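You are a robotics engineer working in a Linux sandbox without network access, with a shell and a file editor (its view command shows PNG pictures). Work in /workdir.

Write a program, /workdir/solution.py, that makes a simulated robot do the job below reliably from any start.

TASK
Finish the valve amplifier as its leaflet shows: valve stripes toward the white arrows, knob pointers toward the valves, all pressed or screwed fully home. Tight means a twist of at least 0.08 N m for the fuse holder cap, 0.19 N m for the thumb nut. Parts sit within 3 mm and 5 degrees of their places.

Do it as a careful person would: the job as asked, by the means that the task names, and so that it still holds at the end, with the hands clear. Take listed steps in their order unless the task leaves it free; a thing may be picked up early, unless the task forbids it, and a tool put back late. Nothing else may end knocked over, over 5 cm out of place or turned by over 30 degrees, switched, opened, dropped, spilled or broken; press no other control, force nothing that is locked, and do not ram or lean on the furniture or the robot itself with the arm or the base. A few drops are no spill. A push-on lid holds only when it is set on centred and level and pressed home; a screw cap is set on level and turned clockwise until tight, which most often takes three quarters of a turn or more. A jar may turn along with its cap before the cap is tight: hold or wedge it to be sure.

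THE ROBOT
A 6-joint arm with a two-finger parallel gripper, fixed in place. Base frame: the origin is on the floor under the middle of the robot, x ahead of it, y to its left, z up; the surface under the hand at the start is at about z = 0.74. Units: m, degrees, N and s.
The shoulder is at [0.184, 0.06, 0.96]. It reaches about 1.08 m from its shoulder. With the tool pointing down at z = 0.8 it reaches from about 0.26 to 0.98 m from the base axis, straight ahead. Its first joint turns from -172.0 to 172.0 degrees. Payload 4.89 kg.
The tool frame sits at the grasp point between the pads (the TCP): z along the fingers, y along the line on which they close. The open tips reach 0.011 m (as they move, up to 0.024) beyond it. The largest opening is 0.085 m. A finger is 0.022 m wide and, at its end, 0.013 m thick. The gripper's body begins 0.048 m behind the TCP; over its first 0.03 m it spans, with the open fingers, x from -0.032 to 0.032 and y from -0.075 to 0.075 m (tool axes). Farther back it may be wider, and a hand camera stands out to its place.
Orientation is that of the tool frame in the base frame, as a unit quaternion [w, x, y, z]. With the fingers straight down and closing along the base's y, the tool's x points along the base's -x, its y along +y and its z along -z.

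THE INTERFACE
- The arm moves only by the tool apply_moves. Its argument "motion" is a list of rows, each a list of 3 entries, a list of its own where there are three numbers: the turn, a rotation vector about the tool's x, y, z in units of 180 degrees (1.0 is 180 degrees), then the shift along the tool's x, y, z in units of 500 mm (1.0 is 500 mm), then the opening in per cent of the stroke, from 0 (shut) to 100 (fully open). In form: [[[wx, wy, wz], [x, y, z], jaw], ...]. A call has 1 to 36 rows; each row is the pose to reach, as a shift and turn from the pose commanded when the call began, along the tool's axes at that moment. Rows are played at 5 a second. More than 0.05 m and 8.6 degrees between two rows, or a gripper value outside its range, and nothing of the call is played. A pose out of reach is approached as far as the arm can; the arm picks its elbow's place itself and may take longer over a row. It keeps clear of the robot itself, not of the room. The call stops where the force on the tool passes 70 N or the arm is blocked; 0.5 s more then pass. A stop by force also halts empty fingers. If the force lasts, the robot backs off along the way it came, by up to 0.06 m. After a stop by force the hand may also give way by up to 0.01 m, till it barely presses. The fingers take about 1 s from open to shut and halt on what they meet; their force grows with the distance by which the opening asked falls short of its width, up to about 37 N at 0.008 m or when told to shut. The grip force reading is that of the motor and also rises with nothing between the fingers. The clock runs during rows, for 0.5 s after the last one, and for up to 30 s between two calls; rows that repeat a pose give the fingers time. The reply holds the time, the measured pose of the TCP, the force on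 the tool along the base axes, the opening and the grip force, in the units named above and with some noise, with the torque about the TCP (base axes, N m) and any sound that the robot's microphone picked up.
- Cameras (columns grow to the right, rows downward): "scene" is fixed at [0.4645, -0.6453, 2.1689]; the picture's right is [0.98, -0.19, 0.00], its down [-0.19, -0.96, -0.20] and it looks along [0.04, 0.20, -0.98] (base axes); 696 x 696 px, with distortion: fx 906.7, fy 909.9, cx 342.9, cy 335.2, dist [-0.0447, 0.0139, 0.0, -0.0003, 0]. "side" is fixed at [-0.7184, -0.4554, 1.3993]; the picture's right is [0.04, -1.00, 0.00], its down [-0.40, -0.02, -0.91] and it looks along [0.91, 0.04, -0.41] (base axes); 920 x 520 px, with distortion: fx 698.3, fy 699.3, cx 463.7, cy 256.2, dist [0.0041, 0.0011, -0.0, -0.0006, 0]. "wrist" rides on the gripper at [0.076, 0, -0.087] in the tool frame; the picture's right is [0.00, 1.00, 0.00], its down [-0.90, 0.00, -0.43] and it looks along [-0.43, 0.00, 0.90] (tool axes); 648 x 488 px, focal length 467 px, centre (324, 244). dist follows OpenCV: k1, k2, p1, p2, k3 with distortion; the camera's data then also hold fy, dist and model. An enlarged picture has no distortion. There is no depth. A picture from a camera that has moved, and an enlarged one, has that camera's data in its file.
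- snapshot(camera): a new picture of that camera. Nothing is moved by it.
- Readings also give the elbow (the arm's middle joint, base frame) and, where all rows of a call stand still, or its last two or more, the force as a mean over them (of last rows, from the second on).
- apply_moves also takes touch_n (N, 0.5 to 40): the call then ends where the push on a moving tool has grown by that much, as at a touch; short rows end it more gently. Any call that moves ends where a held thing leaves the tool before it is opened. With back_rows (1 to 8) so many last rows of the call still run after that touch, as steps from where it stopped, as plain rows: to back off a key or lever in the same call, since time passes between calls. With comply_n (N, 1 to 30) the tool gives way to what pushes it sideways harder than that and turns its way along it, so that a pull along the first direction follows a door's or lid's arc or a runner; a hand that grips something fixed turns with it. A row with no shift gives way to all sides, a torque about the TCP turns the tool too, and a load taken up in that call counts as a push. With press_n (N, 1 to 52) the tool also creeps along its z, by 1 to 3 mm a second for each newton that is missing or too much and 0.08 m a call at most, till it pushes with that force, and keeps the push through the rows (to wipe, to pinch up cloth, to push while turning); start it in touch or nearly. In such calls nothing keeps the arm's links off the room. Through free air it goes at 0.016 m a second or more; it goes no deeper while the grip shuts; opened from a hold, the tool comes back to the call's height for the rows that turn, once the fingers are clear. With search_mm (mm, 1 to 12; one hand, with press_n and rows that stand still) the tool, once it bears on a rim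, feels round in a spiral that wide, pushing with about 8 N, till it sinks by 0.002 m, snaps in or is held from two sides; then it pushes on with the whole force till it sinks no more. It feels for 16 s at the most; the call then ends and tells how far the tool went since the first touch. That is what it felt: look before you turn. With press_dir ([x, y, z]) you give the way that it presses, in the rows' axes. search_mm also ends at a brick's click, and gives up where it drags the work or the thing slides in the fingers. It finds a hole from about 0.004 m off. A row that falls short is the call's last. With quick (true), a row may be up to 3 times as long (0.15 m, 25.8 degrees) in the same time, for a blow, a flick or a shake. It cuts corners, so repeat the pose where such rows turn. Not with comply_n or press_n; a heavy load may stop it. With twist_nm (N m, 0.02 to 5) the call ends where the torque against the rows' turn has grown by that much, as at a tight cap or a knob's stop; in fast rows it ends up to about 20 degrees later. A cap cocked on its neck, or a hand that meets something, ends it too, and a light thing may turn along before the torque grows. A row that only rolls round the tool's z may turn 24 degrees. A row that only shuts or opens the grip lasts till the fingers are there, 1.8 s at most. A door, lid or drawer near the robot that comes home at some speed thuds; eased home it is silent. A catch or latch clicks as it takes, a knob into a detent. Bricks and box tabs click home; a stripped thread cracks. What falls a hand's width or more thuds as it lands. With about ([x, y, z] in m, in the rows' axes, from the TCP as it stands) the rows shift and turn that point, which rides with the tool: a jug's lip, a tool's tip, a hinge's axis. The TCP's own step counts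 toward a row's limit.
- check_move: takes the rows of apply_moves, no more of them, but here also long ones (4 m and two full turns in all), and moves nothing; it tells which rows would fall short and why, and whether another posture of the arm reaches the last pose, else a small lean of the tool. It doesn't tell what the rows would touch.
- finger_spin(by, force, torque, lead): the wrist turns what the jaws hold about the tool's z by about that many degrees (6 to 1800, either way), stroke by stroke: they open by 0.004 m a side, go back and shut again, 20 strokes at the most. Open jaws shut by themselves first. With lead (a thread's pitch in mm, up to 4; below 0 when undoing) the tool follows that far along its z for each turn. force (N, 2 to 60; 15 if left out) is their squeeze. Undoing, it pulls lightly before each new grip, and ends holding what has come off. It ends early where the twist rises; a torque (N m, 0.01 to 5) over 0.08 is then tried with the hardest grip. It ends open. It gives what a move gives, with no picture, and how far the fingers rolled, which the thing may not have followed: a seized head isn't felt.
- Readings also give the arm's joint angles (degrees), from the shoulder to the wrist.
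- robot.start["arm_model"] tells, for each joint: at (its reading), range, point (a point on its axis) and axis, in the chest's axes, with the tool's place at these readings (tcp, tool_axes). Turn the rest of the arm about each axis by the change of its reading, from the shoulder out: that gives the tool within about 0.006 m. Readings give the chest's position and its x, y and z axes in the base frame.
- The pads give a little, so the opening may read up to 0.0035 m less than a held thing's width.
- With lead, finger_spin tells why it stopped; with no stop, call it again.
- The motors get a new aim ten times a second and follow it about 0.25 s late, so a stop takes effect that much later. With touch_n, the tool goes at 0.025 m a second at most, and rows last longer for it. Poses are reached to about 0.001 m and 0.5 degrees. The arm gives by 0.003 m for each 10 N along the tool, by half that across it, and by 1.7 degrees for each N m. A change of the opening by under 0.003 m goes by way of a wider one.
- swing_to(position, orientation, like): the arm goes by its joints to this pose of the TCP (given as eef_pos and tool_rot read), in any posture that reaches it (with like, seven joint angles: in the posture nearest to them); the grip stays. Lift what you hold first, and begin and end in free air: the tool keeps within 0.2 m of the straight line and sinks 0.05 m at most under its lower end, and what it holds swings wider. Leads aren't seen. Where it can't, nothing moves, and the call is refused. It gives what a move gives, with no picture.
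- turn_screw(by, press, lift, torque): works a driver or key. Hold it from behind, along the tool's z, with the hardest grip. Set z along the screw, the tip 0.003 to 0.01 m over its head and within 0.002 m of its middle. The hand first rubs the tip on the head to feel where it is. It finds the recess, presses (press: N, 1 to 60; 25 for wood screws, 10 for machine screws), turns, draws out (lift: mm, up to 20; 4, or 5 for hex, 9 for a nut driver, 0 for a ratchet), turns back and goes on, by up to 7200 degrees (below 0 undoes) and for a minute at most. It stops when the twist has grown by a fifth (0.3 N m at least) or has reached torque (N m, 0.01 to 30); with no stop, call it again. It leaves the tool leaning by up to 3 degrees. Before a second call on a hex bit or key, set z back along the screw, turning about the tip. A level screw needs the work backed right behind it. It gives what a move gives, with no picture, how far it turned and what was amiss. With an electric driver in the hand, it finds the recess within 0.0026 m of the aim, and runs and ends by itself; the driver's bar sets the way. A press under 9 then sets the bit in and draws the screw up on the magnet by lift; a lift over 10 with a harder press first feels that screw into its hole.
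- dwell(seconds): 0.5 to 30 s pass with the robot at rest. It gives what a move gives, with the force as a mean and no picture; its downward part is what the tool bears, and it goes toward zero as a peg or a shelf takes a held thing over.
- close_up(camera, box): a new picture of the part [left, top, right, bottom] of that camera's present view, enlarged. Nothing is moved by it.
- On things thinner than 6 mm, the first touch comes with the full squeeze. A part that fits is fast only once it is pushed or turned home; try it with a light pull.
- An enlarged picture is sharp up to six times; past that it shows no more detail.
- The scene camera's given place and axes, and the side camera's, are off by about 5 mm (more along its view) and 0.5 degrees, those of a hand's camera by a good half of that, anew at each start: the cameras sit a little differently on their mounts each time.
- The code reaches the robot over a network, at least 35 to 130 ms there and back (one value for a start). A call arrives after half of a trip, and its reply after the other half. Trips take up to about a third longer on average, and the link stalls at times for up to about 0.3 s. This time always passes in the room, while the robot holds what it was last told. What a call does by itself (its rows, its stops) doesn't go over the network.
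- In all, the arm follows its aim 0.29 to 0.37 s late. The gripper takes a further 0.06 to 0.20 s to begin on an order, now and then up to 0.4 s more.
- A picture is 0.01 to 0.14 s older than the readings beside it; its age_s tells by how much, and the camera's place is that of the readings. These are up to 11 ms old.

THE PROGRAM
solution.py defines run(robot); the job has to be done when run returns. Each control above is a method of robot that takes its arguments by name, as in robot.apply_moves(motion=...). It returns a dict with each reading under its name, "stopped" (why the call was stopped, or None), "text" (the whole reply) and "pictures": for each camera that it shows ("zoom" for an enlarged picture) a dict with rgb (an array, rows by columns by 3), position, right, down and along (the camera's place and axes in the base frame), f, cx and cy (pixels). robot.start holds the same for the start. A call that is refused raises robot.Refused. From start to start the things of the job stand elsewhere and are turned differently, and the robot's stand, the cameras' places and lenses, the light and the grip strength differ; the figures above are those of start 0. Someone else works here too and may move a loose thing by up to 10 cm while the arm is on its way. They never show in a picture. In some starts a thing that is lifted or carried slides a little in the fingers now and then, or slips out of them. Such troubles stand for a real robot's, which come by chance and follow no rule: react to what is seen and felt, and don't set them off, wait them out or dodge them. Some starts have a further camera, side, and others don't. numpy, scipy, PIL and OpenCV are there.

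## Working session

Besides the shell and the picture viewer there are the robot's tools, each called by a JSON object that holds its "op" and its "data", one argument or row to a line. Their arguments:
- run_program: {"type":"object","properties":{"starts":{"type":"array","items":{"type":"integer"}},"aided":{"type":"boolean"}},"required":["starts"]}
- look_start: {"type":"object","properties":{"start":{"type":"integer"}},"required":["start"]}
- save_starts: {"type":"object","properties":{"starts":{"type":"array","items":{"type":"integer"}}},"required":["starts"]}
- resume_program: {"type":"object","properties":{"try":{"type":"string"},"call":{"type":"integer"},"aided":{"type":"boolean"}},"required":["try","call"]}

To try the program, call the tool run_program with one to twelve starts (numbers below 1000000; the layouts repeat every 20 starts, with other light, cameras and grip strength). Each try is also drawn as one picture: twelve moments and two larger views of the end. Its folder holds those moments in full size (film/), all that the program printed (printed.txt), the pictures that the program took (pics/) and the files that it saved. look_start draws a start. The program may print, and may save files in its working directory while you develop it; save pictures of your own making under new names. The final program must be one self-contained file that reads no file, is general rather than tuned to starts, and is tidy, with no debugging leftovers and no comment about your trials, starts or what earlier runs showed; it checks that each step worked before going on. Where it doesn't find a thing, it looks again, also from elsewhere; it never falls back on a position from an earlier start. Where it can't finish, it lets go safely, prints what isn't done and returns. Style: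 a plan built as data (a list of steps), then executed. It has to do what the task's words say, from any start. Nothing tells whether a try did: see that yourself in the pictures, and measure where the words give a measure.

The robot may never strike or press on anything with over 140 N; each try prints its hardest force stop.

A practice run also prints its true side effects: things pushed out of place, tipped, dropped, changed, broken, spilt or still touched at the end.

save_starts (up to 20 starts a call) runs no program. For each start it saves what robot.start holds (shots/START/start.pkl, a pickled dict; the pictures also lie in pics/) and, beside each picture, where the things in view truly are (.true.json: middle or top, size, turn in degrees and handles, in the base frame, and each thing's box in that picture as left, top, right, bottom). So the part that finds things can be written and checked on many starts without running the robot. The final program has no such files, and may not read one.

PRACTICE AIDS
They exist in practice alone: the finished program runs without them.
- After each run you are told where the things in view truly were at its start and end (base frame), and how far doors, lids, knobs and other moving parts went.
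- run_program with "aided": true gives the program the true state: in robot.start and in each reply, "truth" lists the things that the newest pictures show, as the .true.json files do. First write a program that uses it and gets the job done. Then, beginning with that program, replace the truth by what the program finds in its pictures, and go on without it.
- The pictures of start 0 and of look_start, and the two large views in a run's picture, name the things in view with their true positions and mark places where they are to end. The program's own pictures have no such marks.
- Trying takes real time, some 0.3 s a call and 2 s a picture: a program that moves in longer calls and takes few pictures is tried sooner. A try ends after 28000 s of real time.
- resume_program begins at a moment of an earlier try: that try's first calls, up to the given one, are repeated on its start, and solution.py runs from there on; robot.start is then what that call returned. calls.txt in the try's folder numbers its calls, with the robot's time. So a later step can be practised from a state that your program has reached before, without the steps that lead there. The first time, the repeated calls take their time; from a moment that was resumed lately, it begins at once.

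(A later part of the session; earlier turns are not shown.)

```bash
cd /workdir; cat src/e_arm.py
```

```text
# ---------------------------------------------------------------- the arm

STROKE = 85.0
WRIST_LIMIT = 165.0
ARM_LENGTH, WRIST_LENGTH, WRIST_ASIDE, WRIST_AHEAD = 817.0, 242.0, 134.0, 100.0
EASE = np.array([16.0, 10.0, 7.0, 5.0, 4.0, 3.0, 2.0, 1.0, 0.0])


def cover_fingers(view, place, axes, width):
    tip = tip_length(width)
    for side in (-1, 1):
        pad = box_corners((-11.5, width / 2 - 0.3, tip - 38), (11.5, width / 2 + 8, tip + 0.5))
        link = box_corners((-16, width / 2 - 0.3, tip - 62), (16, width / 2 + 32, tip - 40))
        cover(view, place + (np.vstack([pad, link]) * [1, side, 1]) @ axes.T)


class Arm:
    """Moves the tool to poses of the base frame and takes pictures with the hand camera."""

    def __init__(self, robot):
        self.robot = robot
        self.mount = np.zeros(6)
        self.bias = np.zeros(3)
        self.offsets = []
        self.heard = ''
        self.read(robot.start)
        self.jaw = min(self.width, STROKE)
        self.resume()
        model = robot.start['arm_model']
        chest = np.array(robot.start['chest axes']).T
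        self.pivot = 1000.0 * (robot.start['chest position'] + chest @ model['point'][0])

    def wrist_joints(self, place, axes):
        """The middles of the wrist's three joints with the tool at this pose, from the hand to the forearm."""
        last = place - WRIST_LENGTH * axes[:, 2]
        spread = np.degrees(np.arccos(WRIST_ASIDE / max(apart(last, self.pivot), WRIST_ASIDE)))
        aside = direction(bearing(last - self.pivot) + spread)
        second = last - WRIST_AHEAD * unit(np.cross(axes[:, 2], aside))
        return np.array([last, second, second - WRIST_ASIDE * aside])

    def spare_reach(self, place, axes):
        """How far the elbow is from being stretched out with the tool at this pose."""
        return ARM_LENGTH - np.linalg.norm(self.wrist_joints(place, axes)[-1] - self.pivot)

    def within_reach(self, place, axes):
        """The place, drawn toward the robot as far as that is needed."""
        place = np.array(place, float)
        for _ in range(60):
            if self.spare_reach(place, axes) >= 10:
                break
            place -= 5 * direction(bearing(place - self.pivot))
        return place

    def read(self, reply):
        self.reply = reply
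        w, x, y, z = reply['tool_rot']
        self.axes = Rotation.from_quat([x, y, z, w]).as_matrix()
        self.place = 1000.0 * np.array(reply['eef_pos']) - self.bias
        self.force = np.array(reply['contact_force'])
        self.twist = reply['wrist_torque'][2]
        self.roll = reply['joint angles'][-1]
        self.width = 1000.0 * reply['gripper_width']
        lines = reply.get('text', '').splitlines()
        self.stopped = reply.get('stopped') or ' '.join(line for line in lines if line.startswith('out of reach'))
        self.slipped = 'left the tool' in self.stopped
        self.heard += ''.join(line + ' ' for line in lines if line.startswith('heard'))

    def resume(self):
        """Takes the measured pose as the commanded one."""
        self.aim, self.aim_axes = self.place.copy(), self.axes.copy()

    def wrist_turn(self, place, heading):
        """The last joint's angle at such a pose, not wrapped beyond what the shortest turn gives."""
        swing = wrap(bearing(place - self.pivot) - bearing(self.place - self.pivot))
        return wrap(self.roll + swing - (heading - self.heading))

    def allows(self, place, heading):
        return abs(self.wrist_turn(place, heading)) < WRIST_LIMIT

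    @property
    def upright(self):
        """The hand's axes with z up and x along the heading."""
        return self.axes * [-1, 1, -1]

    @property
    def heading(self):
        return bearing(self.aim_axes[:, 1]) - 90.0

    @property
    def lean(self):
        return float(np.degrees(np.arcsin(self.aim_axes[2, 0])))

    def play(self, poses, **options):
        """Runs through poses (place, axes), in as many calls as they need. False if a call was stopped."""
        for first in range(0, len(poses), 36):
            part = poses[first:first + 36]
            rows = [[list(Rotation.from_matrix(self.aim_axes.T @ axes).as_rotvec() / np.pi),
                     list(self.aim_axes.T @ (place - self.aim) / 500.0),
                     float(np.clip(100.0 * self.jaw / STROKE, 0.0, 100.0))] for place, axes in part]
            self.read(self.robot.apply_moves(motion=rows, **options))
            if self.stopped:
                self.resume()
                if self.slipped:
                    raise Trouble('the part slipped out of the fingers')
                return False
            self.aim, self.aim_axes = part[-1]
        return True

    def route(self, stops, step=45.0, ease=True):
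        """Poses along straight lines through stops (place, heading, lean), easing into the last."""
        poses = []
        here = np.r_[self.aim, 0.0, self.lean]
        for k, (place, heading, lean) in enumerate(stops):
            swing = wrap(bearing(place - self.pivot) - bearing(self.place - self.pivot))
            there = np.r_[place, self.roll + swing - self.wrist_turn(place, heading), lean]
            length = np.linalg.norm(there[:3] - here[:3])
            tail = EASE[EASE < length] / length if ease and k == len(stops) - 1 and length > 2 else np.zeros(1)
            count = int(max(1, np.ceil(length / step), np.ceil(np.linalg.norm(there[3:] - here[3:]) / 8.0)))
            if length < 0.01 and np.allclose(there, here, atol=0.01) and k < len(stops) - 1:
                continue
            for j, share in enumerate(np.r_[np.arange(1, count + 1) / count * (1 - tail[0]), 1 - tail[1:]]):
                turn = here[3:] + (there[3:] - here[3:]) * min((j + 1) / count, 1.0)
                poses.append((here[:3] + share * (there[:3] - here[:3]), pointing_down(self.heading + turn[0], turn[1])))
            here = there
        return poses

    def move(self, place=None, heading=None, lean=0.0, step=45.0, ease=True, **options):
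        stop = (self.aim if place is None else np.array(place, float), self.heading if heading is None else heading, lean)
        return self.play(self.route([stop], step, ease), **options)

    def climb(self, place, heading, lean, level):
        """Stops from a place up to a level: straight up as far as the arm reaches, then drawn inward."""
        axes = pointing_down(heading, lean)
        top = at_height(place, level)
        while top[2] > place[2] and self.spare_reach(top, axes) < 10:
            top[2] -= 5
        return [(top, heading, lean), (self.within_reach(at_height(place, level), axes), heading, lean)]

    def travel(self, place, heading, lean=0.0, level=None, ease=True):
        """Up to a safe level, across, and down to the place, where the tool comes to rest."""
        level = max(level, place[2])
        stops = self.climb(self.aim, self.heading, self.lean, level) if self.aim[2] < level - 1 else []
        if place[2] < level - 1:
            stops += self.climb(place, heading, lean, level)[::-1]
        poses = []
        for there, axes in self.route(stops + [(np.array(place, float), heading, lean)], ease=ease):
            there = self.within_reach(there, axes) if there[2] > level - 1 else there
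            here = poses[-1][0] if poses else self.aim
            if np.linalg.norm(there - here) > 49:
                poses.append(((here + there) / 2, axes))
            poses.append((there, axes))
        if not self.play(poses if ease else poses + poses[-1:] * 3):
            raise Trouble('the arm was stopped on its way: ' + self.stopped)

    def feel(self, place, force, step=4.0, beyond=0.0, way=-UP):
        """Goes straight down to a place, and that far beyond it, until something resists with that force.

        A stop short of the place is tried again, as long as that gains ground. Gives the way that is left.
        """
        axes = self.aim_axes
        left = np.inf
        for _ in range(6):
            length = (place - self.aim) @ way
            start, span = place - length * way, max(length + beyond, 0.0)
            count = int(np.ceil(span / step)) + 1
            free = self.play([(start + way * span * k / count, axes) for k in range(1, count + 1)], touch_n=force)
            before, left = left, (place - self.place) @ way
            if free or left < 1.5 or before - left < 0.5:
                break
        return left

    def settle(self, place, heading, lean=0.0):
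        """Nudges the tool until it reads the pose."""
        axes = pointing_down(heading, lean)
        for _ in range(6):
            error = place - self.place
            turn = Rotation.from_matrix(axes @ self.axes.T).as_rotvec(degrees=True)
            if abs(error[:2]).max() < 0.55 and abs(error[2]) < 1.1 and abs(turn).max() < 0.6:
                break
            nudge = Rotation.from_rotvec(np.clip(0.6 * turn * (abs(turn) > 0.3), -4, 4), degrees=True).as_matrix()
            self.play([(self.aim + np.clip(0.6 * error, -10, 10), nudge @ self.aim_axes)])
        self.aim, self.aim_axes = np.array(place, float), axes

    def set_jaw(self, width, rows=1):
        self.jaw = width
        return self.play([(self.aim, self.aim_axes)] * rows)

    def search(self, force):
        """Feels round in a spiral until the held part sinks into its fitting."""
        self.play([(self.aim, self.aim_axes)] * 2, press_n=force, search_mm=5.0, press_dir=list(-UP @ self.aim_axes))
        self.resume()

    def turn(self, angle, step, sink=0.0, **options):
        """Turns the tool clockwise while it sinks by that much. False if it was stopped."""
        shares = np.linspace(0, 1, int(np.ceil(angle / step)) + 1)[1:]
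        return self.play([(self.aim - UP * sink * k, pointing_down(self.heading - angle * k)) for k in shares], **options)

    def look(self, box=None):
        """A picture of the hand camera, enlarged if a box is given."""
        if box is None:
            picture = self.robot.snapshot(camera='wrist')['pictures']['wrist']
        else:
            picture = self.robot.close_up(camera='wrist', box=[int(v) for v in box])['pictures']['zoom']
        self.offsets.append((self.axes, 1000.0 * (np.array(self.reply['eef_pos']) - picture['position'])))
        view = View(picture, self.mount)
        cover_fingers(view, self.place, self.axes, self.width)
        return view

    def look_at(self, middle, radius):
        """An enlarged picture of a ball in space."""
        lens = self.robot.start['pictures']['wrist']
        local = (middle - self.place) @ self.axes - CAMERA_PLACE
        down, right, along = Rotation.from_euler('y', CAMERA_LEAN, degrees=True).apply(local) * [-1, 1, 1]
        size = np.array(lens['rgb'].shape[1::-1])
        half = size * np.clip(lens['f'] * radius / along / size[1], 0.1, 0.5)
        centre = np.clip(lens['f'] * np.array([right, down]) / along + [lens['cx'], lens['cy']], half, size - half)
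        return self.look(np.r_[centre - half, centre + half])

    def learn_bias(self):
        """The pose reading has a small fixed offset against the camera's place; turning the tool reveals it."""
        rows = np.vstack([np.hstack([np.eye(3), -axes]) for axes, _ in self.offsets] + [0.05 * np.eye(6)])
        values = np.concatenate([offset + axes @ CAMERA_PLACE for axes, offset in self.offsets] + [np.zeros(6)])
        bias = np.linalg.lstsq(rows, values, rcond=None)[0][:3]
        self.aim = self.aim + self.bias - bias
        self.bias = bias
        self.read(self.reply)


def viewpoint(target, heading, lean, distance):
    """The tool's place from which the hand camera has the target in its middle at that distance."""
    axes = pointing_down(heading, lean)
    sight = axes @ [-np.sin(np.radians(CAMERA_LEAN)), 0.0, np.cos(np.radians(CAMERA_LEAN))]
    return np.asarray(target) - distance * sight - axes @ CAMERA_PLACE
```

```bash
cd /workdir; cat src/f_bench.py
```

```text
# ---------------------------------------------------------------- the bench

SAFE_LEVEL = 245.0
FAINT_MARK = 0.15
LOOSE_STOCK = {RED_KNOB: 2, BLACK_KNOB: 2, JEWEL: 1, CAP: 1, NUT: 2, CAN: 2}
RACK_STOCK = {SHORT_VALVE: 2, TALL_VALVE: 2, RECTIFIER: 1, FUSE: 1}
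# Views as (x, y on the chassis, heading from its back, lean, distance).
CHASSIS_VIEWS = ((0, 0, 0, 0, 320), (-90, 0, 0, 0, 320), (-30, -90, 80, 0, 320), (30, 70, 80, 10, 320),
                 (0, 0, 30, 25, 320), (90, 0, 0, -12, 370), (-20, 70, -90, 0, 320), (20, -90, -90, 15, 320))
OVERVIEW = (0, 60, 0, 10, 480)
LEAFLET_VIEW = (0, 330, 0, -5, 600)
LOOSE_VIEWS = ((270, 40, -90, 5, 520), (290, -40, 0, 0, 450), (290, 150, 0, 0, 450))
MORE_LOOSE_VIEWS = ((250, -110, 70, 15, 380), (250, 210, 70, 15, 380), (380, 40, 70, 15, 420))
RACK_VIEWS = ((-300, 50, 80, 10, 470), (-320, 20, 0, 5, 520), (-300, 50, -80, 10, 520))


class Part:
    """A part: the middle of its base, and the direction of its stripe or pointer if it has one.

    It is `sure` if it is known to stand upright there.
    """

    def __init__(self, kind, base, mark=None, sure=True, axis=UP):
        self.kind, self.base, self.mark, self.sure, self.axis = kind, base, mark, sure, axis


class Bench:
    """What is known of the things on the table, and the looks that keep it up to date.

    `parts` wait on the table or in the rack; `fitted` are on the chassis, in its frame.
    `references` are the poses and pictures of the first survey, and `surveyed` the parts' bodies at that time.
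    """

    def __init__(self, arm):
        self.arm = arm
        self.chassis = self.rack = self.guard = self.leaflet = None
        self.parts, self.fitted, self.vacated = [], [], []
        self.references, self.surveyed, self.grey = [], None, None
        self.level = SAFE_LEVEL

    @property
    def back(self):
        return self.chassis.yaw + 90.0

    @property
    def table(self):
        return TABLE_GUESS if self.chassis is None else self.chassis.origin[2]

    def go(self, place, heading, lean=0.0, ease=True):
        self.arm.travel(place, heading, lean, self.table + self.level, ease)

    def face(self, target, heading, lean, distance):
        """Turns the hand camera to the target, from a safe height."""
        place = viewpoint(target, heading, lean, distance)
        place[2] = max(place[2], self.table + self.level)
        place = self.arm.within_reach(place, pointing_down(heading, lean))
        roll = self.arm.wrist_turn(place, heading)
        self.go(place, heading + roll - np.clip(roll, -WRIST_LIMIT, WRIST_LIMIT), lean, ease=False)

    def see(self, target, heading, lean, distance):
        self.face(target, heading, lean, distance)
        view = self.arm.look()
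        if self.surveyed is None:
            self.references.append((self.arm.aim, self.arm.heading, lean, view))
        return view

    def see_from(self, x, y, turn, lean, distance):
        return self.see(self.chassis.world(x, y), self.back + turn, lean, distance)

    def columns(self, around, radius=12.0):
        """Everything that the hand could meet, except what stands right at a place."""
        columns = [chassis_columns(self.chassis), leaflet_columns(self.leaflet), block(self.rack, *RACK_SPAN, -30, 30, RACK_TOP)]
        columns += [part_columns(part.kind, part.base) for part in self.parts]
        columns += [block(self.chassis, -168, 168, -27, 27, part.base[2] + GUARD_TOP) if part.kind is GUARD
                    else part_columns(part.kind, self.chassis.world(*part.base)) for part in self.fitted]
        if self.guard is not None:
            columns.append(block(self.guard, -168, 168, -27, 27, GUARD_TOP))
        columns = np.vstack(columns)
        return columns[(np.hypot(*(columns[:, :2] - around[:2]).T) > radius) | (columns[:, 2] == 0)]

    def relief(self):
        """The heights of all that is known, with the unsurveyed corner at the back right as out of bounds."""
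        return Relief(self.chassis.origin, np.vstack([self.columns(np.zeros(3)), block(self.chassis, 460, 760, 190, 490, 250)]))

    def bodies(self):
        """The corners of a convex body round each round part, whether it waits or is fitted."""
        things = [(part.kind, part.base) for part in self.parts]
        things += [(part.kind, self.chassis.world(*part.base)) for part in self.fitted if part.kind is not GUARD]
        return [np.vstack([ring_points(base, np.eye(3), kind.radius + 3, z, np.arange(0, 360, 30)) for z in (0, kind.height + 2)])
                for kind, base in things]

    def hide_furniture(self, view):
        """Marks the chassis, what is on it and the leaflet as not to be searched."""
        boxes = [((-182, -91, 0), (182, 103, DECK)), ((-152, 47, DECK), (157, 103, 112))]
        boxes += [((x - 6, y - 6, DECK), (x + 6, y + 6, POST_TOP)) for x, y in POSTS]
        for part in self.fitted:
            half = np.array([168 if part.kind is GUARD else part.kind.radius, part.kind.radius, 0])
            boxes.append((part.base - half, part.base + half + UP * part.kind.height))
        for low, high in boxes:
            cover(view, self.chassis.world(*box_corners(low, high).T))
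        if self.leaflet is not None:
            cover(view, self.leaflet.world(*leaflet_points(np.array([-210, 210, 210, -210]), np.array([0, 0, 297, 297])).T))
        return view

    def survey(self):
        self.find_chassis()
        self.grey = table_grey(self.see_from(*OVERVIEW))
        views = [self.see_from(*place) for place in LOOSE_VIEWS + (LEAFLET_VIEW,) + RACK_VIEWS[:1]]
        score, self.leaflet = find_leaflet([self.hide_furniture(view) for view in views], self.chassis)
        NOTE('leaflet', score, self.chassis.local(self.leaflet.origin), wrap(self.leaflet.yaw - self.chassis.yaw))
        self.find_rack(views[-1])
        self.find_guard(views[-1])
        self.find_loose(views[:3])
        self.surveyed = self.bodies()

    def find_chassis(self):
        """Finds the bare chassis and, from its pin holes, the hand camera's true mount."""
        arm = self.arm
        pictures = [arm.robot.start['pictures'][name] for name in ('scene', 'wrist')]
        for swing in (-35, 70, -35, None):
            for _, guess in sorted((spot_chassis(View(picture)) for picture in pictures), key=lambda found: -found[0]):
                _, chassis = spot_chassis(self.see(guess.world(0, 0, DECK), guess.yaw + 90, 10, 420))
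                if self.calibrate(chassis):
                    return
            if swing is not None:
                self.go(arm.pivot + rot_z(swing) @ (arm.aim - arm.pivot), arm.heading + swing, ease=False)
                pictures = [arm.robot.snapshot(camera=name)['pictures'][name] for name in ('scene', 'wrist')]
        raise Trouble('the chassis was not found')

    def calibrate(self, chassis):
        views = []
        for x, y, turn, lean, distance in CHASSIS_VIEWS:
            views.append(self.see(chassis.world(x, y, SOCKET_TOP), chassis.yaw + 90 + turn, lean, distance))
            if len(views) == 1 and len(pin_holes(views[0], chassis, 16)[0]) < 24:
                return False
        for reach in (16, 2):
            chassis, mount, error = adjust(views, [pin_holes(view, chassis, reach) for view in views], chassis)
        if error > 0.4:
            return False
        self.chassis, self.arm.mount = chassis, mount
        self.arm.learn_bias()
        return True

    def panel_fits(self, view):
        points, onward = (self.chassis.world(*edges.T) for edges in PANEL_EDGES)
        score, shift = edge_fit(view, points, onward, self.chassis.axes.T, 3.0)
        NOTE('panel', score, shift @ self.chassis.axes)
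        return score > 0.45 and np.linalg.norm(shift) < 1.0

    def check_chassis(self):
        if not self.panel_fits(self.arm.look()) and not self.panel_fits(self.see_from(*OVERVIEW)):
            raise Trouble('the chassis is not where it was')

    def follow_chassis(self):
        """Finds the chassis anew if it has been moved."""
        for turn in (0, 30, -30):
            view = self.see_from(0, 60, turn, 10, 480)
            if self.panel_fits(view):
                return
            _, rough = spot_chassis(view)
            score, chassis = fit_frame(view, Frame(at_height(rough.origin, self.table), rough.yaw), *PANEL_EDGES, reach=8.0)
            NOTE('chassis anew', score, self.chassis.local(chassis.origin), wrap(chassis.yaw - self.chassis.yaw))
            if score > 0.55:
                self.chassis = chassis
                return
        raise Trouble('the chassis was not found again')

    def find_again(self, kind):
        self.follow_chassis()
        if kind is GUARD:
            self.find_guard()
        elif kind in RACK_STOCK:
            self.find_rack()
        else:
            self.find_loose()

    def stock(self, kind):
        """How many parts of a kind are still to be fitted."""
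        return {**LOOSE_STOCK, **RACK_STOCK}[kind] - sum(part.kind is kind for part in self.fitted)

    def missing(self, kinds):
        return [kind for kind in kinds if sum(part.kind is kind for part in self.parts) < self.stock(kind)]

    def find_loose(self, views=None):
        """Finds the parts that stand on the table, with more looks if any is missing."""
        views = views or [self.see_from(*place) for place in LOOSE_VIEWS]
        area = Frame(self.chassis.world(290, 40), self.chassis.yaw)
        known = [part for part in self.parts if part.sure]
        for more in ((), MORE_LOOSE_VIEWS):
            views = [self.hide_furniture(view) for view in views + [self.see_from(*place) for place in more]]
            self.parts = [part for part in self.parts if part.kind not in LOOSE_STOCK]
            for kind in self.missing(LOOSE_STOCK):
                found = candidates(views, kind, area, 220, 300)[:self.stock(kind)]
                NOTE(kind.name, [(round(score, 2), self.chassis.local(base)[:2]) for score, base in found])
                for base in (base for score, base in found if score > 0.5):
                    unmoved = any(part.kind is kind and apart(part.base, base) < 6 for part in known)
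                    self.parts.append(Part(kind, base, sure=unmoved or self.surveyed is None))
            if not self.missing(LOOSE_STOCK):
                return

    def find_rack(self, view=None):
        """Finds the rack and what stands in it, with more looks if anything is missing."""
        for place in RACK_VIEWS:
            score, self.rack = find_rack(view or self.see_from(*place), Frame(self.chassis.world(-270, 40), self.back))
            view = None
            NOTE('rack', score)
            views = [self.see(self.rack.world(-20, 0, 30), self.rack.yaw + turn, -8, 350) for turn in (40, -40)]
            self.parts = [part for part in self.parts if part.kind not in RACK_STOCK]
            shifts = []
            for seat in RACK_SEATS:
                base = self.rack.world(seat, 0, RACK_TOP)
                kind = valve_kind(views, base)
                if kind in self.missing(RACK_STOCK):
                    fits = [pinpoint(seen, kind, base, 7.0) for seen in views]
                    score, found = max(fits, key=lambda fit: fit[0])
                    strength, mark = max(stripe(seen, kind, fit[1]) for seen, fit in zip(views, fits))
                    NOTE(kind.name, np.array([10 * fit[0] for fit in fits]), self.rack.local(found), strength, wrap(mark - self.rack.yaw - 180))
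                    if score > 0.38:
                        self.parts.append(Part(kind, found, mark, sure=strength > FAINT_MARK))
                        shifts.append(found - base)
            if shifts:
                self.rack = Frame(self.rack.origin + np.median(shifts, 0), self.rack.yaw)
            self.parts += [Part(FUSE, self.rack.world(RACK_FUSE, 0, 4.0))] * self.stock(FUSE)
            if not self.missing(RACK_STOCK):
                return

    def find_guard(self, view=None):
        for place in RACK_VIEWS:
            score, guard = find_guard(view or self.see_from(*place), Frame(self.chassis.world(-360, 40), self.back), 200, range(-40, 41, 4))
            view = None
            NOTE('guard', score)
            if score > 0.45:
                self.guard = guard
                return
        view = self.see_from(*OVERVIEW)
        score, guard = max((find_guard(view, Frame(self.chassis.world(0, 0, top - GUARD_TOP + 3), self.chassis.yaw), 20, range(-8, 9, 4))
                            for top in (POST_SHOULDER, POST_TOP)), key=lambda found: found[0])
        NOTE('guard on the posts', score, self.chassis.local(guard.origin))
        self.guard = guard if score > 0.45 else None

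    def changes(self, kind):
        """Repeats the survey's looks. Gives the places where something new has the colour of a kind of part."""
        pairs = []
        for place, heading, lean, old in self.references:
            self.go(place, heading, lean, ease=False)
            new = self.arm.look()
            old.remount(self.arm.mount)
            for corners in self.bodies():
                cover(new, corners)
            pairs.append((painted_over(old, self.surveyed), new))
        return new_spots(pairs, kind, self.relief(), Frame(self.chassis.world(0, 40), self.chassis.yaw))

    def locate(self, kind, around):
        """Looks from four sides at a part that lies near a place in any attitude. Gives the match, 1 being fair, and the part."""
        relief, views = self.relief(), []
        for turn in (135, 45, -45, -135):
            self.face(around, self.back + turn, -8, 370)
            views.append(self.arm.look_at(around, max(kind.height, 45)))
            relief.shade(views[-1], around)
        score, base, axis = fit_pose(views, kind, around, relief, self.grey)
        mark = max(stripe(view, kind, base) for view in views)[1] if kind in RACK_STOCK else None
        NOTE('locate', kind.name, score, self.chassis.local(around), self.chassis.local(base), np.degrees(np.arccos(axis[2])), mark)
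        return score / SHAPES[kind].fair, Part(kind, base, mark, axis=axis)

    def find_stray(self, kind):
        """Finds a part that has fallen or been moved: first where it is believed to be, then anywhere. None if it is not found."""
        for part in [part for part in self.parts if part.kind is kind and not part.sure]:
            self.parts.remove(part)
            match, stray = self.locate(kind, part.base + UP * min(kind.radius, kind.height / 2))
            if match > 1.2:
                return stray
        best, found = 1.0, None
        for spot in self.changes(kind)[:4]:
            match, stray = self.locate(kind, spot)
            if match > best:
                best, found = match, stray
            if best > 1.4:
                break
        return found
```

```bash
cd /workdir; cat src/g_job.py
```

```text
# ---------------------------------------------------------------- handling the parts

class Grip:
    """How a kind of part is held and sent home.

    tips, width: the finger tips' height over the part's base, and the part's width there.
    seat: the base's height over the table when the part is home, or on the start of its thread.
    lead: how much higher it meets its fitting; below: how far it reaches down from its base.
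    give: how far short of home a light touch may leave it once it has found its way in.
    push: the force in newtons under which it snaps home, if it does.
    mark: the direction that its stripe or pointer has to take, from the chassis' back.
    """

    def __init__(self, tips, width, seat, lead, below=0.0, give=3.5, push=None, mark=None):
        self.width, self.seat, self.lead, self.below = width, seat, lead, below
        self.give, self.push, self.mark = give, push, mark
        self.height = tips + tip_length(width)
        self.opening = min(width + 12.0, STROKE)


class Thread:
    """How far a part sinks until it is tight, the turn per row of a stroke, and the twist in N m that counts as tight."""

    def __init__(self, depth, step, twist):
        self.depth, self.step, self.twist = depth, step, twist


KNOB_GRIP = Grip(9, 24, 65.5, 10.5, give=10.4, push=12, mark=0)
GRIPS = {SHORT_VALVE: Grip(28, 28, 76.5, 13, below=13, give=9.8, push=19, mark=180),
         TALL_VALVE: Grip(46, 32, 76.5, 13, below=13, give=9.8, push=19, mark=180),
         RECTIFIER: Grip(44, 42, 76.5, 13, below=13, give=9.8, push=19, mark=180),
         CAN: Grip(50, 38, 62, 79, give=7.0, push=10), RED_KNOB: KNOB_GRIP, BLACK_KNOB: KNOB_GRIP,
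         JEWEL: Grip(6, 20, 62, 12, give=6.0, push=19), FUSE: Grip(19, 6, 65, 16),
         CAP: Grip(11, 22, 75, 22), NUT: Grip(3, 25.5, 195.5, 8), GUARD: Grip(2.5, 54, 175, 17, give=10.0)}
THREADS = {CAP: Thread(3.1, 4.0, 0.08), NUT: Thread(6.2, 8.0, 0.19)}
PITCH = 1.0
KNOBS = (RED_KNOB, BLACK_KNOB)
VALVES = (SHORT_VALVE, TALL_VALVE, RECTIFIER)
LEAST_ROOM, ENOUGH_ROOM, AMPLE_ROOM = 2.0, 5.0, 9.0
HOVER = 35.0
LIGHT_TOUCH, SEATED_TWIST = 4.0, 0.11
MARK_TOLERANCE = 4.0


def focus_height(kind):
    """The height over a part's base at which its telling edges are."""
    return 10.0 if kind in VALVES else kind.height if kind in (CAN, FUSE) else kind.height / 2


def read_mark(view, kind, base, axes=np.eye(3)):
    return pointer(view, base, axes) if kind in KNOBS else stripe(view, kind, base, axes)


class Fitter:
    """Takes parts from the bench and fits them.

    `held` is the part in the hand, in the hand's upright axes; `source` is the place, heading and lean at which to put it back.
    `blocked` lists places and headings at which the hand met something unforeseen.
    """

    def __init__(self, robot):
        self.arm = Arm(robot)
        self.bench = Bench(self.arm)
        self.held = self.source = None
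        self.blocked = []

    # ------------------------------------------------------------ choosing headings

    def room(self, kind, base, headings):
        """The room that the hand has at each heading, with a part of this kind at that place."""
        grip = GRIPS[kind]
        tcp, columns = base + UP * grip.height, self.bench.columns(base)
        room = np.array([clearance(columns, tcp, heading, grip.width, grip.opening) if self.arm.allows(tcp, heading) else -99.0
                         for heading in headings])
        for place, heading in self.blocked:
            if apart(place, base) < 10:
                room -= 20.0 * (abs(wrap(np.array(headings) - heading)) < 18)
        return room

    def seat(self, kind, spot):
        return self.bench.chassis.world(*spot, GRIPS[kind].seat)

    def sight(self, kind, base, headings):
        """Whether the hand camera sees a part at that place from just above it, at each heading."""
        columns = self.bench.columns(base)
        return np.array([in_sight(columns, base + UP * (kind.height + HOVER), heading, base + UP * kind.height / 2)
                         for heading in headings])

    def best_heading(self, kind, base):
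        headings = self.bench.back + np.arange(-180.0, 180.0, 5.0)
        room = self.room(kind, base, headings)
        best = np.argmax(np.minimum(room, AMPLE_ROOM) + 3 * self.sight(kind, base, headings) - 0.01 * abs(headings - self.bench.back))
        return room[best], headings[best]

    def way_to_take(self, part, spot):
        """The room that is left, and the heading at which to take a part so that it can also be fitted."""
        kind, grip = part.kind, GRIPS[part.kind]
        if grip.mark is None:
            return self.best_heading(kind, part.base)
        turns = np.arange(-165.0, 180.0, 30.0) if kind in KNOBS else np.arange(-70.0, 71.0, 5.0)
        headings = part.mark - grip.mark + turns
        room = np.minimum(self.room(kind, part.base, headings), self.room(kind, self.seat(kind, spot), self.bench.back + turns))
        if kind in KNOBS:
            best = np.argmax(np.minimum(room, AMPLE_ROOM) + 3 * self.sight(kind, part.base, headings) - 0.01 * abs(turns))
        else:
            best = np.argmax(np.minimum(room, ENOUGH_ROOM) - 0.08 * abs(turns))
        return room[best], headings[best]

    def free_stroke(self, kind, base):
        """The widest clockwise stroke that the hand can sweep at a place: its first heading and its angle."""
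        headings = self.bench.back + np.arange(180.0, -181.0, -2.5)
        runs, count = ndimage.label(self.room(kind, base, headings) > 3.0)
        if not count:
            raise Trouble('there is no room to turn the %s' % kind.name)
        widest = headings[runs == 1 + np.argmax(np.bincount(runs)[1:])]
        return widest[0], widest[0] - widest[-1]

    # ------------------------------------------------------------ taking and putting down

    def inspect(self, part, reach):
        """Looks closely at a part that stands under the hand."""
        kind = part.kind
        view = self.arm.look_at(part.base + UP * focus_height(kind), max(kind.radius, 10) + 12 + reach)
        score, base = pinpoint(view, kind, part.base, reach)
        NOTE('inspect', kind.name, score, base - part.base, part=Part(kind, base))
        if score < kind.faint:
            raise Trouble('the %s is not where it was seen' % kind.name)
        part.base = base
        if GRIPS[kind].mark is not None:
            strength, mark = read_mark(view, kind, base)
            NOTE('mark', strength, mark, part.mark)
            if strength > 2 * FAINT_MARK:
                part.mark = mark
            elif part.mark is None:
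                raise Trouble('the mark on the %s does not show' % kind.name)

    def take(self, kind, spot):
        arm, bench = self.arm, self.bench
        parts = [part for part in bench.parts if part.kind is kind]
        if not parts:
            raise Trouble('no %s was found' % kind.name)
        part = max(parts, key=lambda p: self.best_heading(kind, p.base)[0]) if kind in LOOSE_STOCK else parts[0]
        part.sure, arm.jaw = False, GRIPS[kind].opening
        if kind in LOOSE_STOCK:
            bench.go(at_height(part.base, bench.table + bench.level), self.best_heading(kind, part.base)[1], ease=False)
            self.inspect(part, 6.0)
        elif kind in VALVES:
            heading = max(part.mark + 180 + np.array([35.0, -35.0]), key=lambda h: abs(wrap(h - bench.rack.yaw)))
            bench.go(at_height(part.base, bench.table + 165), heading, ease=False)
            self.inspect(part, 3.0)
        room, heading = self.way_to_take(part, spot)
        NOTE('way', room, wrap(heading - bench.back))
        if room < LEAST_ROOM and kind in KNOBS:
            headings = part.mark + np.arange(15.0, 360.0, 30.0)
            self.grasp(part, headings[np.argmax(self.room(kind, part.base, headings))])
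            base = self.roomy_spots()[0]
            part = self.put_down(base, self.best_heading(kind, base)[1])
            self.inspect(part, 4.0)
            room, heading = self.way_to_take(part, spot)
            NOTE('way', room, wrap(heading - bench.back))
        if room < 0:
            raise Trouble('there is no room to take the %s' % kind.name)
        self.grasp(part, heading)

    def approach(self, place, heading):
        """Goes to a place, straight if the hand is over it already."""
        if apart(self.arm.aim, place) < 5 and abs(wrap(heading - self.arm.heading)) < 5:
            self.arm.move(place, heading, step=10.0)
        else:
            self.bench.go(place, heading)

    def close_on(self, kind, tcp, heading, lean=0.0):
        """Lowers the open fingers round a part and shuts them."""
        arm, grip = self.arm, GRIPS[kind]
        arm.settle(at_height(tcp, arm.aim[2]), heading, lean)
        if arm.feel(tcp, 6.0) > 3.0:
            self.blocked.append((tcp, heading))
            raise Trouble('the fingers met something beside the %s' % kind.name)
        arm.settle(tcp, heading, lean)
        arm.set_jaw(0.0, rows=2)
        if not -4.0 < arm.width - grip.width < 3.0:
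            raise Trouble('the fingers missed the %s' % kind.name)

    def hold(self, part):
        """Notes that the fingers have shut on a part."""
        axes, grip = self.arm.upright, GRIPS[part.kind]
        mark = None if part.mark is None else part.mark - bearing(axes[:, 0])
        self.held = Part(part.kind, (part.base - self.arm.place) @ axes * [1, 0, 1], mark)
        self.bench.level = max(SAFE_LEVEL, POST_TOP + 20 + grip.height + grip.below)

    def grasp(self, part, heading):
        arm, bench, kind, grip = self.arm, self.bench, part.kind, GRIPS[part.kind]
        arm.jaw = grip.opening
        bench.go(part.base + UP * (kind.height + HOVER), heading)
        self.inspect(part, 3.0)
        self.close_on(kind, part.base + UP * grip.height, heading)
        self.hold(part)
        self.source = (part.base, heading, 0.0)
        bench.parts.remove(part)
        if kind in LOOSE_STOCK:
            bench.vacated.append(part.base)
        self.measure_hold(kind, (3.0, 0.0), (0.0, 0.0))
        arm.move(arm.aim + UP * (grip.below + 20), step=6.0, ease=False)

    def measure_hold(self, kind, reach, doubt):
        """Finds from a picture how the part sits in the fingers: across them, along them and, if that matters, turned."""
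        arm, held, axes = self.arm, self.held, self.arm.upright
        base = arm.place + axes @ held.base
        view = arm.look_at(base + UP * focus_height(kind), max(kind.radius, 10) + 14 + 0.4 * reach[1])
        score, shift = edge_fit(view, *contour(view, kind, base, axes), axes.T[[0, 2]], reach, doubt)
        if held.mark is not None:
            score, further = edge_fit(view, *contour(view, kind, base + shift, axes), axes.T, 1.5)
            shift = shift + further
        NOTE('hold', kind.name, score, held.base, shift @ axes, part=Part(kind, base + shift))
        if score < kind.faint:
            raise Trouble('the %s does not sit straight in the fingers' % kind.name)
        held.base = held.base + shift @ axes
        if held.mark is not None:
            strength, mark = read_mark(view, kind, base + shift, axes)
            NOTE('mark', strength, wrap(mark), wrap(held.mark))
            if strength > FAINT_MARK and abs(wrap(mark - held.mark)) < 40:
                held.mark = mark

    def holding(self):
        arm = self.arm
        return self.held is not None and not arm.slipped and arm.width > max(GRIPS[self.held.kind].width - 8.0, 1.5)

    def follow_slide(self):
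        """Finds how far the held part has slid on the way."""
        kind = self.held.kind
        if not self.holding():
            raise Trouble('the %s slipped out of the fingers' % kind.name)
        if kind is GUARD:
            self.measure_guard()
        else:
            self.measure_hold(BARE_FUSE if kind is FUSE else kind, (4.0, min(kind.height, 22.0)), (0.03, 0.008))

    def tcp_for(self, base, heading):
        return base - rot_z(heading) @ self.held.base

    def lower(self, home, give):
        """Lowers the held part until it is within `give` of the tool's place `home`, feeling for the way in.

        Gives that place as it was felt, or None if the part did not go in.
        """
        arm = self.arm
        arm.heard = ''
        for _ in range(2):
            left = arm.feel(home, LIGHT_TOUCH, 2.0 if self.held.kind is CAN else 1.0, beyond=4.0)
            NOTE('lowered', self.held.kind.name, left, arm.heard)
            if left < give or 'snap' in arm.heard:
                return home
            arm.search(8.0)
            NOTE('searched', arm.place - home, arm.heard)
            home = at_height(arm.place, home[2])
            if arm.place[2] - home[2] < give or 'snap' in arm.heard:
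                return home
        return None

    def let_go(self, lean=0.0):
        """Opens the fingers and lifts them off the part."""
        arm, kind = self.arm, self.held.kind
        clear = kind.height + self.held.base[2] + tip_length(GRIPS[kind].width) + 12
        self.held, self.bench.level = None, SAFE_LEVEL
        arm.set_jaw(GRIPS[kind].opening, rows=2)
        arm.move(arm.aim + UP * clear, lean=lean, step=10.0)

    def roomy_spots(self):
        """Spots among and between the places where parts have stood, the roomiest first."""
        bench = self.bench
        known = np.array([part.base for part in bench.parts if part.kind in LOOSE_STOCK] + bench.vacated)
        spots = np.unique(((known[:, None] + known) / 2).reshape(-1, 3), axis=0)
        columns = bench.columns(np.zeros(3))
        gaps = np.linalg.norm(spots[:, None, :2] - columns[:, :2], axis=2) - columns[:, 2] - 0.7 * (columns[:, 3] - bench.table).clip(0, 100)
        return spots[np.argsort(-gaps.min(1))]

    def put_down(self, base, heading, lean=0.0):
        """Sets the held part on the table or into a seat of the rack."""
        arm, bench, held = self.arm, self.bench, self.held
        tcp, sure = self.tcp_for(base, heading), held.sure
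        bench.go(tcp + UP * 40, heading, lean)
        arm.settle(tcp + UP * 40, heading, lean)
        if held.kind in RACK_STOCK and base[2] > bench.table + 2:
            sure = self.lower(tcp, 7.0) is not None and sure
        else:
            arm.feel(tcp, LIGHT_TOUCH, step=2.0, beyond=12.0)
        self.let_go(lean)
        part = Part(held.kind, base, None if held.mark is None else held.mark + heading, sure)
        if held.kind is GUARD:
            bench.guard = Frame(base, part.mark)
        else:
            bench.parts.append(part)
        return part

    # ------------------------------------------------------------ fitting

    def fit_heading(self, spot):
        kind, grip = self.held.kind, GRIPS[self.held.kind]
        if kind is GUARD:
            headings = self.bench.chassis.yaw - self.held.mark + np.array([0.0, 180.0])
            return min(headings, key=lambda h: abs(self.arm.wrist_turn(self.seat(kind, spot), h)))
        if kind in THREADS:
            return self.free_stroke(kind, self.seat(kind, spot) - UP * THREADS[kind].depth)[0]
        if grip.mark is None:
            return self.best_heading(kind, self.seat(kind, spot))[1]
        return self.bench.back + grip.mark - self.held.mark

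    def set_on(self, spot):
        """Carries the held part to its fitting and lowers it into it. Gives the tool's place with the part home."""
        arm, bench, kind, grip = self.arm, self.bench, self.held.kind, GRIPS[self.held.kind]
        seat, heading = self.seat(kind, spot), self.fit_heading(spot)
        if kind is not GUARD:
            bench.go(at_height(seat, bench.table + bench.level), bench.back if kind is NUT else heading, ease=False)
            bench.check_chassis()
        bench.go(self.tcp_for(seat, heading) + UP * (grip.lead + 24), heading)
        self.follow_slide()
        heading = self.fit_heading(spot)
        home = self.tcp_for(seat, heading)
        NOTE('room', self.room(kind, seat, [heading]), wrap(heading - bench.back))
        arm.move(home + UP * (grip.lead + 4), heading, step=4.0)
        arm.settle(home + UP * (grip.lead + 4), heading)
        home = self.lower(home, grip.give)
        if home is None:
            raise Trouble('the %s did not go in' % kind.name)
        return home

    def leave(self, base):
        """Leaves the held part on the chassis."""
        self.bench.fitted.append(Part(self.held.kind, self.bench.chassis.local(base)))
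        self.let_go()

    def examine(self, kind, base):
        """How far a part stands above the place where it should be, and by how much its mark is off."""
        arm, bench, grip = self.arm, self.bench, GRIPS[kind]
        if kind in VALVES:
            bench.face(base, bench.back, -12, 320)
        view = arm.look_at(base + UP * focus_height(kind), max(kind.radius, 10) + 18)
        reach, doubt = ((2.5, 3.0), (0.0, 0.0)) if kind is FUSE else ((2.5 if grip.push else 1.0, 14.0), (0.0, 0.005))
        score, shift = edge_fit(view, *contour(view, kind, base, np.eye(3)), np.array([arm.upright[:, 1], UP]), reach, doubt)
        strength, mark = (0.0, 0.0) if grip.mark is None else read_mark(view, kind, base + shift)
        NOTE('gap', kind.name, score, shift, strength, None if grip.mark is None else wrap(mark - bench.back - grip.mark), part=Part(kind, base + shift))
        if score < kind.faint:
            return np.inf, 0.0
        return shift[2], wrap(mark - bench.back - grip.mark) if strength > FAINT_MARK else 0.0

    def press(self, kind, base, heading):
        """Presses on a part's top with the shut fingers."""
        arm = self.arm
        top = base + UP * (kind.height + tip_length(0.0))
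        self.approach(top + UP * 25, heading)
        arm.set_jaw(0.0)
        arm.feel(top, GRIPS[kind].push + 8, 1.0, beyond=12.0)
        arm.move(top + UP * 20, step=5.0)
        arm.set_jaw(GRIPS[kind].opening)

    def take_off(self, base, heading):
        """Takes the part that was fitted last back into the hand."""
        arm, part = self.arm, self.bench.fitted[-1]
        kind, grip = part.kind, GRIPS[part.kind]
        arm.jaw = grip.opening
        self.approach(base + UP * (kind.height + HOVER), heading)
        self.close_on(kind, base + UP * grip.height, heading)
        self.bench.fitted.pop()
        self.hold(Part(kind, base, None if grip.mark is None else self.bench.back + grip.mark))
        arm.feel(arm.aim + UP * (grip.lead + 10), 30.0, 1.0, way=UP)
        self.follow_slide()

    def push_on(self, kind, spot):
        arm, grip, seat = self.arm, GRIPS[kind], self.seat(kind, spot)
        self.take(kind, spot)
        home = self.set_on(spot)
        heading = arm.heading
        if grip.push is not None and 'snap' not in arm.heard:
            arm.feel(home, grip.push, 1.0, beyond=0.33 * grip.push + 5)
            NOTE('pushed', kind.name, arm.place - home, arm.heard)
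        arm.move(at_height(home, arm.place[2]), ease=False)
        self.leave(seat)
        gap, twist = self.examine(kind, seat)
        for _ in range(2):
            if grip.push is not None and 'snap' not in arm.heard and gap < np.inf:
                self.press(kind, seat, heading)
                gap, twist = self.examine(kind, seat)
        home = 'snap' in arm.heard or gap < (1.5 if grip.push else 4.0)
        if not home or abs(twist) > MARK_TOLERANCE or FORCE(kind):
            self.take_off(seat, heading)
            raise Trouble('the %s did not sit right' % kind.name)

    def regrip(self, kind, place, heading):
        arm = self.arm
        arm.set_jaw(GRIPS[kind].width + 8)
        arm.move(place, heading, ease=False)
        arm.settle(place, heading)
        arm.set_jaw(0.0)
        if abs(arm.width - GRIPS[kind].width) > 3.0:
            raise Trouble('the %s is not on its thread' % kind.name)

    def tighten(self, thread, sweep):
        """Turns on in small steps and stops under load. Tells whether the wrist felt the twist that counts as tight."""
        twists = []
        while len(twists) < min(sweep, 100.0) / 2.0 and max(twists, default=0.0) < thread.twist + 0.07:
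            self.arm.turn(2.0, 2.0)
            twists.append(self.arm.twist)
        NOTE('tighten', (100 * np.array(twists)).astype(int))
        return twists[-1] >= thread.twist + 0.07 or np.mean(sorted(twists)[-5:]) > thread.twist + 0.03

    def screw_on(self, kind, spot):
        arm, bench, grip, thread = self.arm, self.bench, GRIPS[kind], THREADS[kind]
        tight = self.seat(kind, spot) - UP * thread.depth
        self.take(kind, spot)
        first, sweep = self.free_stroke(kind, tight)
        NOTE('stroke', wrap(first - bench.back), sweep)
        self.set_on(spot)
        self.held.base = -UP * grip.height
        turned, seated = 0.0, False
        while True:
            roll = arm.roll
            if seated and self.tighten(thread, sweep):
                break
            left = max(thread.depth - PITCH * turned / 360, 0.0)
            seated = not seated and not arm.turn(sweep, thread.step, min(PITCH * sweep / 360, left), twist_nm=SEATED_TWIST)
            turned += arm.roll - roll
            if turned > 360 * (thread.depth / PITCH + 3):
                raise Trouble('the %s does not get tight' % kind.name)
            self.regrip(kind, tight + UP * (grip.height + max(thread.depth - PITCH * turned / 360, 0.0)), first)
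        NOTE('seated', kind.name, turned, arm.heard)
        self.leave(tight)
        if self.examine(kind, tight)[0] > 2.0 and turned < 300 * thread.depth / PITCH:
            raise Trouble('the %s is tight but not home' % kind.name)

    def measure_guard(self):
        hand, view = Frame(self.arm.place, bearing(self.arm.upright[:, 0])), self.arm.look()
        guard = Frame(hand.world(*self.held.base) - UP * 4, hand.yaw + self.held.mark)
        _, shift = edge_fit(view, *(guard.world(*edges.T) for edges in GUARD_EDGES), hand.axes.T[[0, 2]], (4.0, 7.0))
        score, guard = fit_frame(view, Frame(guard.origin + shift, guard.yaw), *GUARD_EDGES, reach=2.5)
        NOTE('hold guard', score, hand.local(guard.origin), wrap(guard.yaw - hand.yaw))
        if score < 0.45:
            raise Trouble('the guard does not sit straight in the fingers')
        self.held = Part(GUARD, hand.local(guard.origin), wrap(guard.yaw - hand.yaw))

    def take_guard(self):
        arm, bench, grip = self.arm, self.bench, GRIPS[GUARD]
        if bench.guard is None:
            raise Trouble('the guard was not found')
        middle = bench.guard.origin
        across = min(bench.guard.yaw + np.array([90.0, -90.0]), key=lambda h: abs(arm.wrist_turn(middle, h)))
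        _, guard = find_guard(bench.see(middle + UP * GUARD_TOP, across, 5, 400), bench.guard, 120, range(-40, 41, 4))
        guard = Frame(guard.origin, min((guard.yaw, guard.yaw + 180), key=lambda h: abs(arm.wrist_turn(middle, h))))
        arm.jaw = grip.opening
        bench.go(guard.world(0, 0, grip.height + 40), guard.yaw)
        score, guard = fit_frame(arm.look(), guard, *GUARD_EDGES)
        NOTE('guard', score)
        if score < 0.5:
            raise Trouble('the guard is not where it was seen')
        self.close_on(GUARD, guard.world(0, 0, grip.height), guard.yaw)
        self.hold(Part(GUARD, guard.origin, guard.yaw))
        self.source, bench.guard = (guard.origin, guard.yaw, 0.0), None
        arm.move(arm.aim + UP * 30, step=5.0, ease=False)

    def lay_on(self, kind, spot):
        bench, seat = self.bench, Frame(self.seat(kind, spot), self.bench.chassis.yaw)
        bench.check_chassis()
        self.take_guard()
        self.set_on(spot)
        self.leave(seat.origin)
        score, guard = fit_frame(bench.see(seat.origin, bench.back, 15, 330), seat, *GUARD_EDGES)
        NOTE('guard on', score, seat.local(guard.origin), wrap(guard.yaw - seat.yaw))
        if score < 0.45 or apart(guard.origin, seat.origin) > 2.5:
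            raise Trouble('the guard does not lie on its posts')
```

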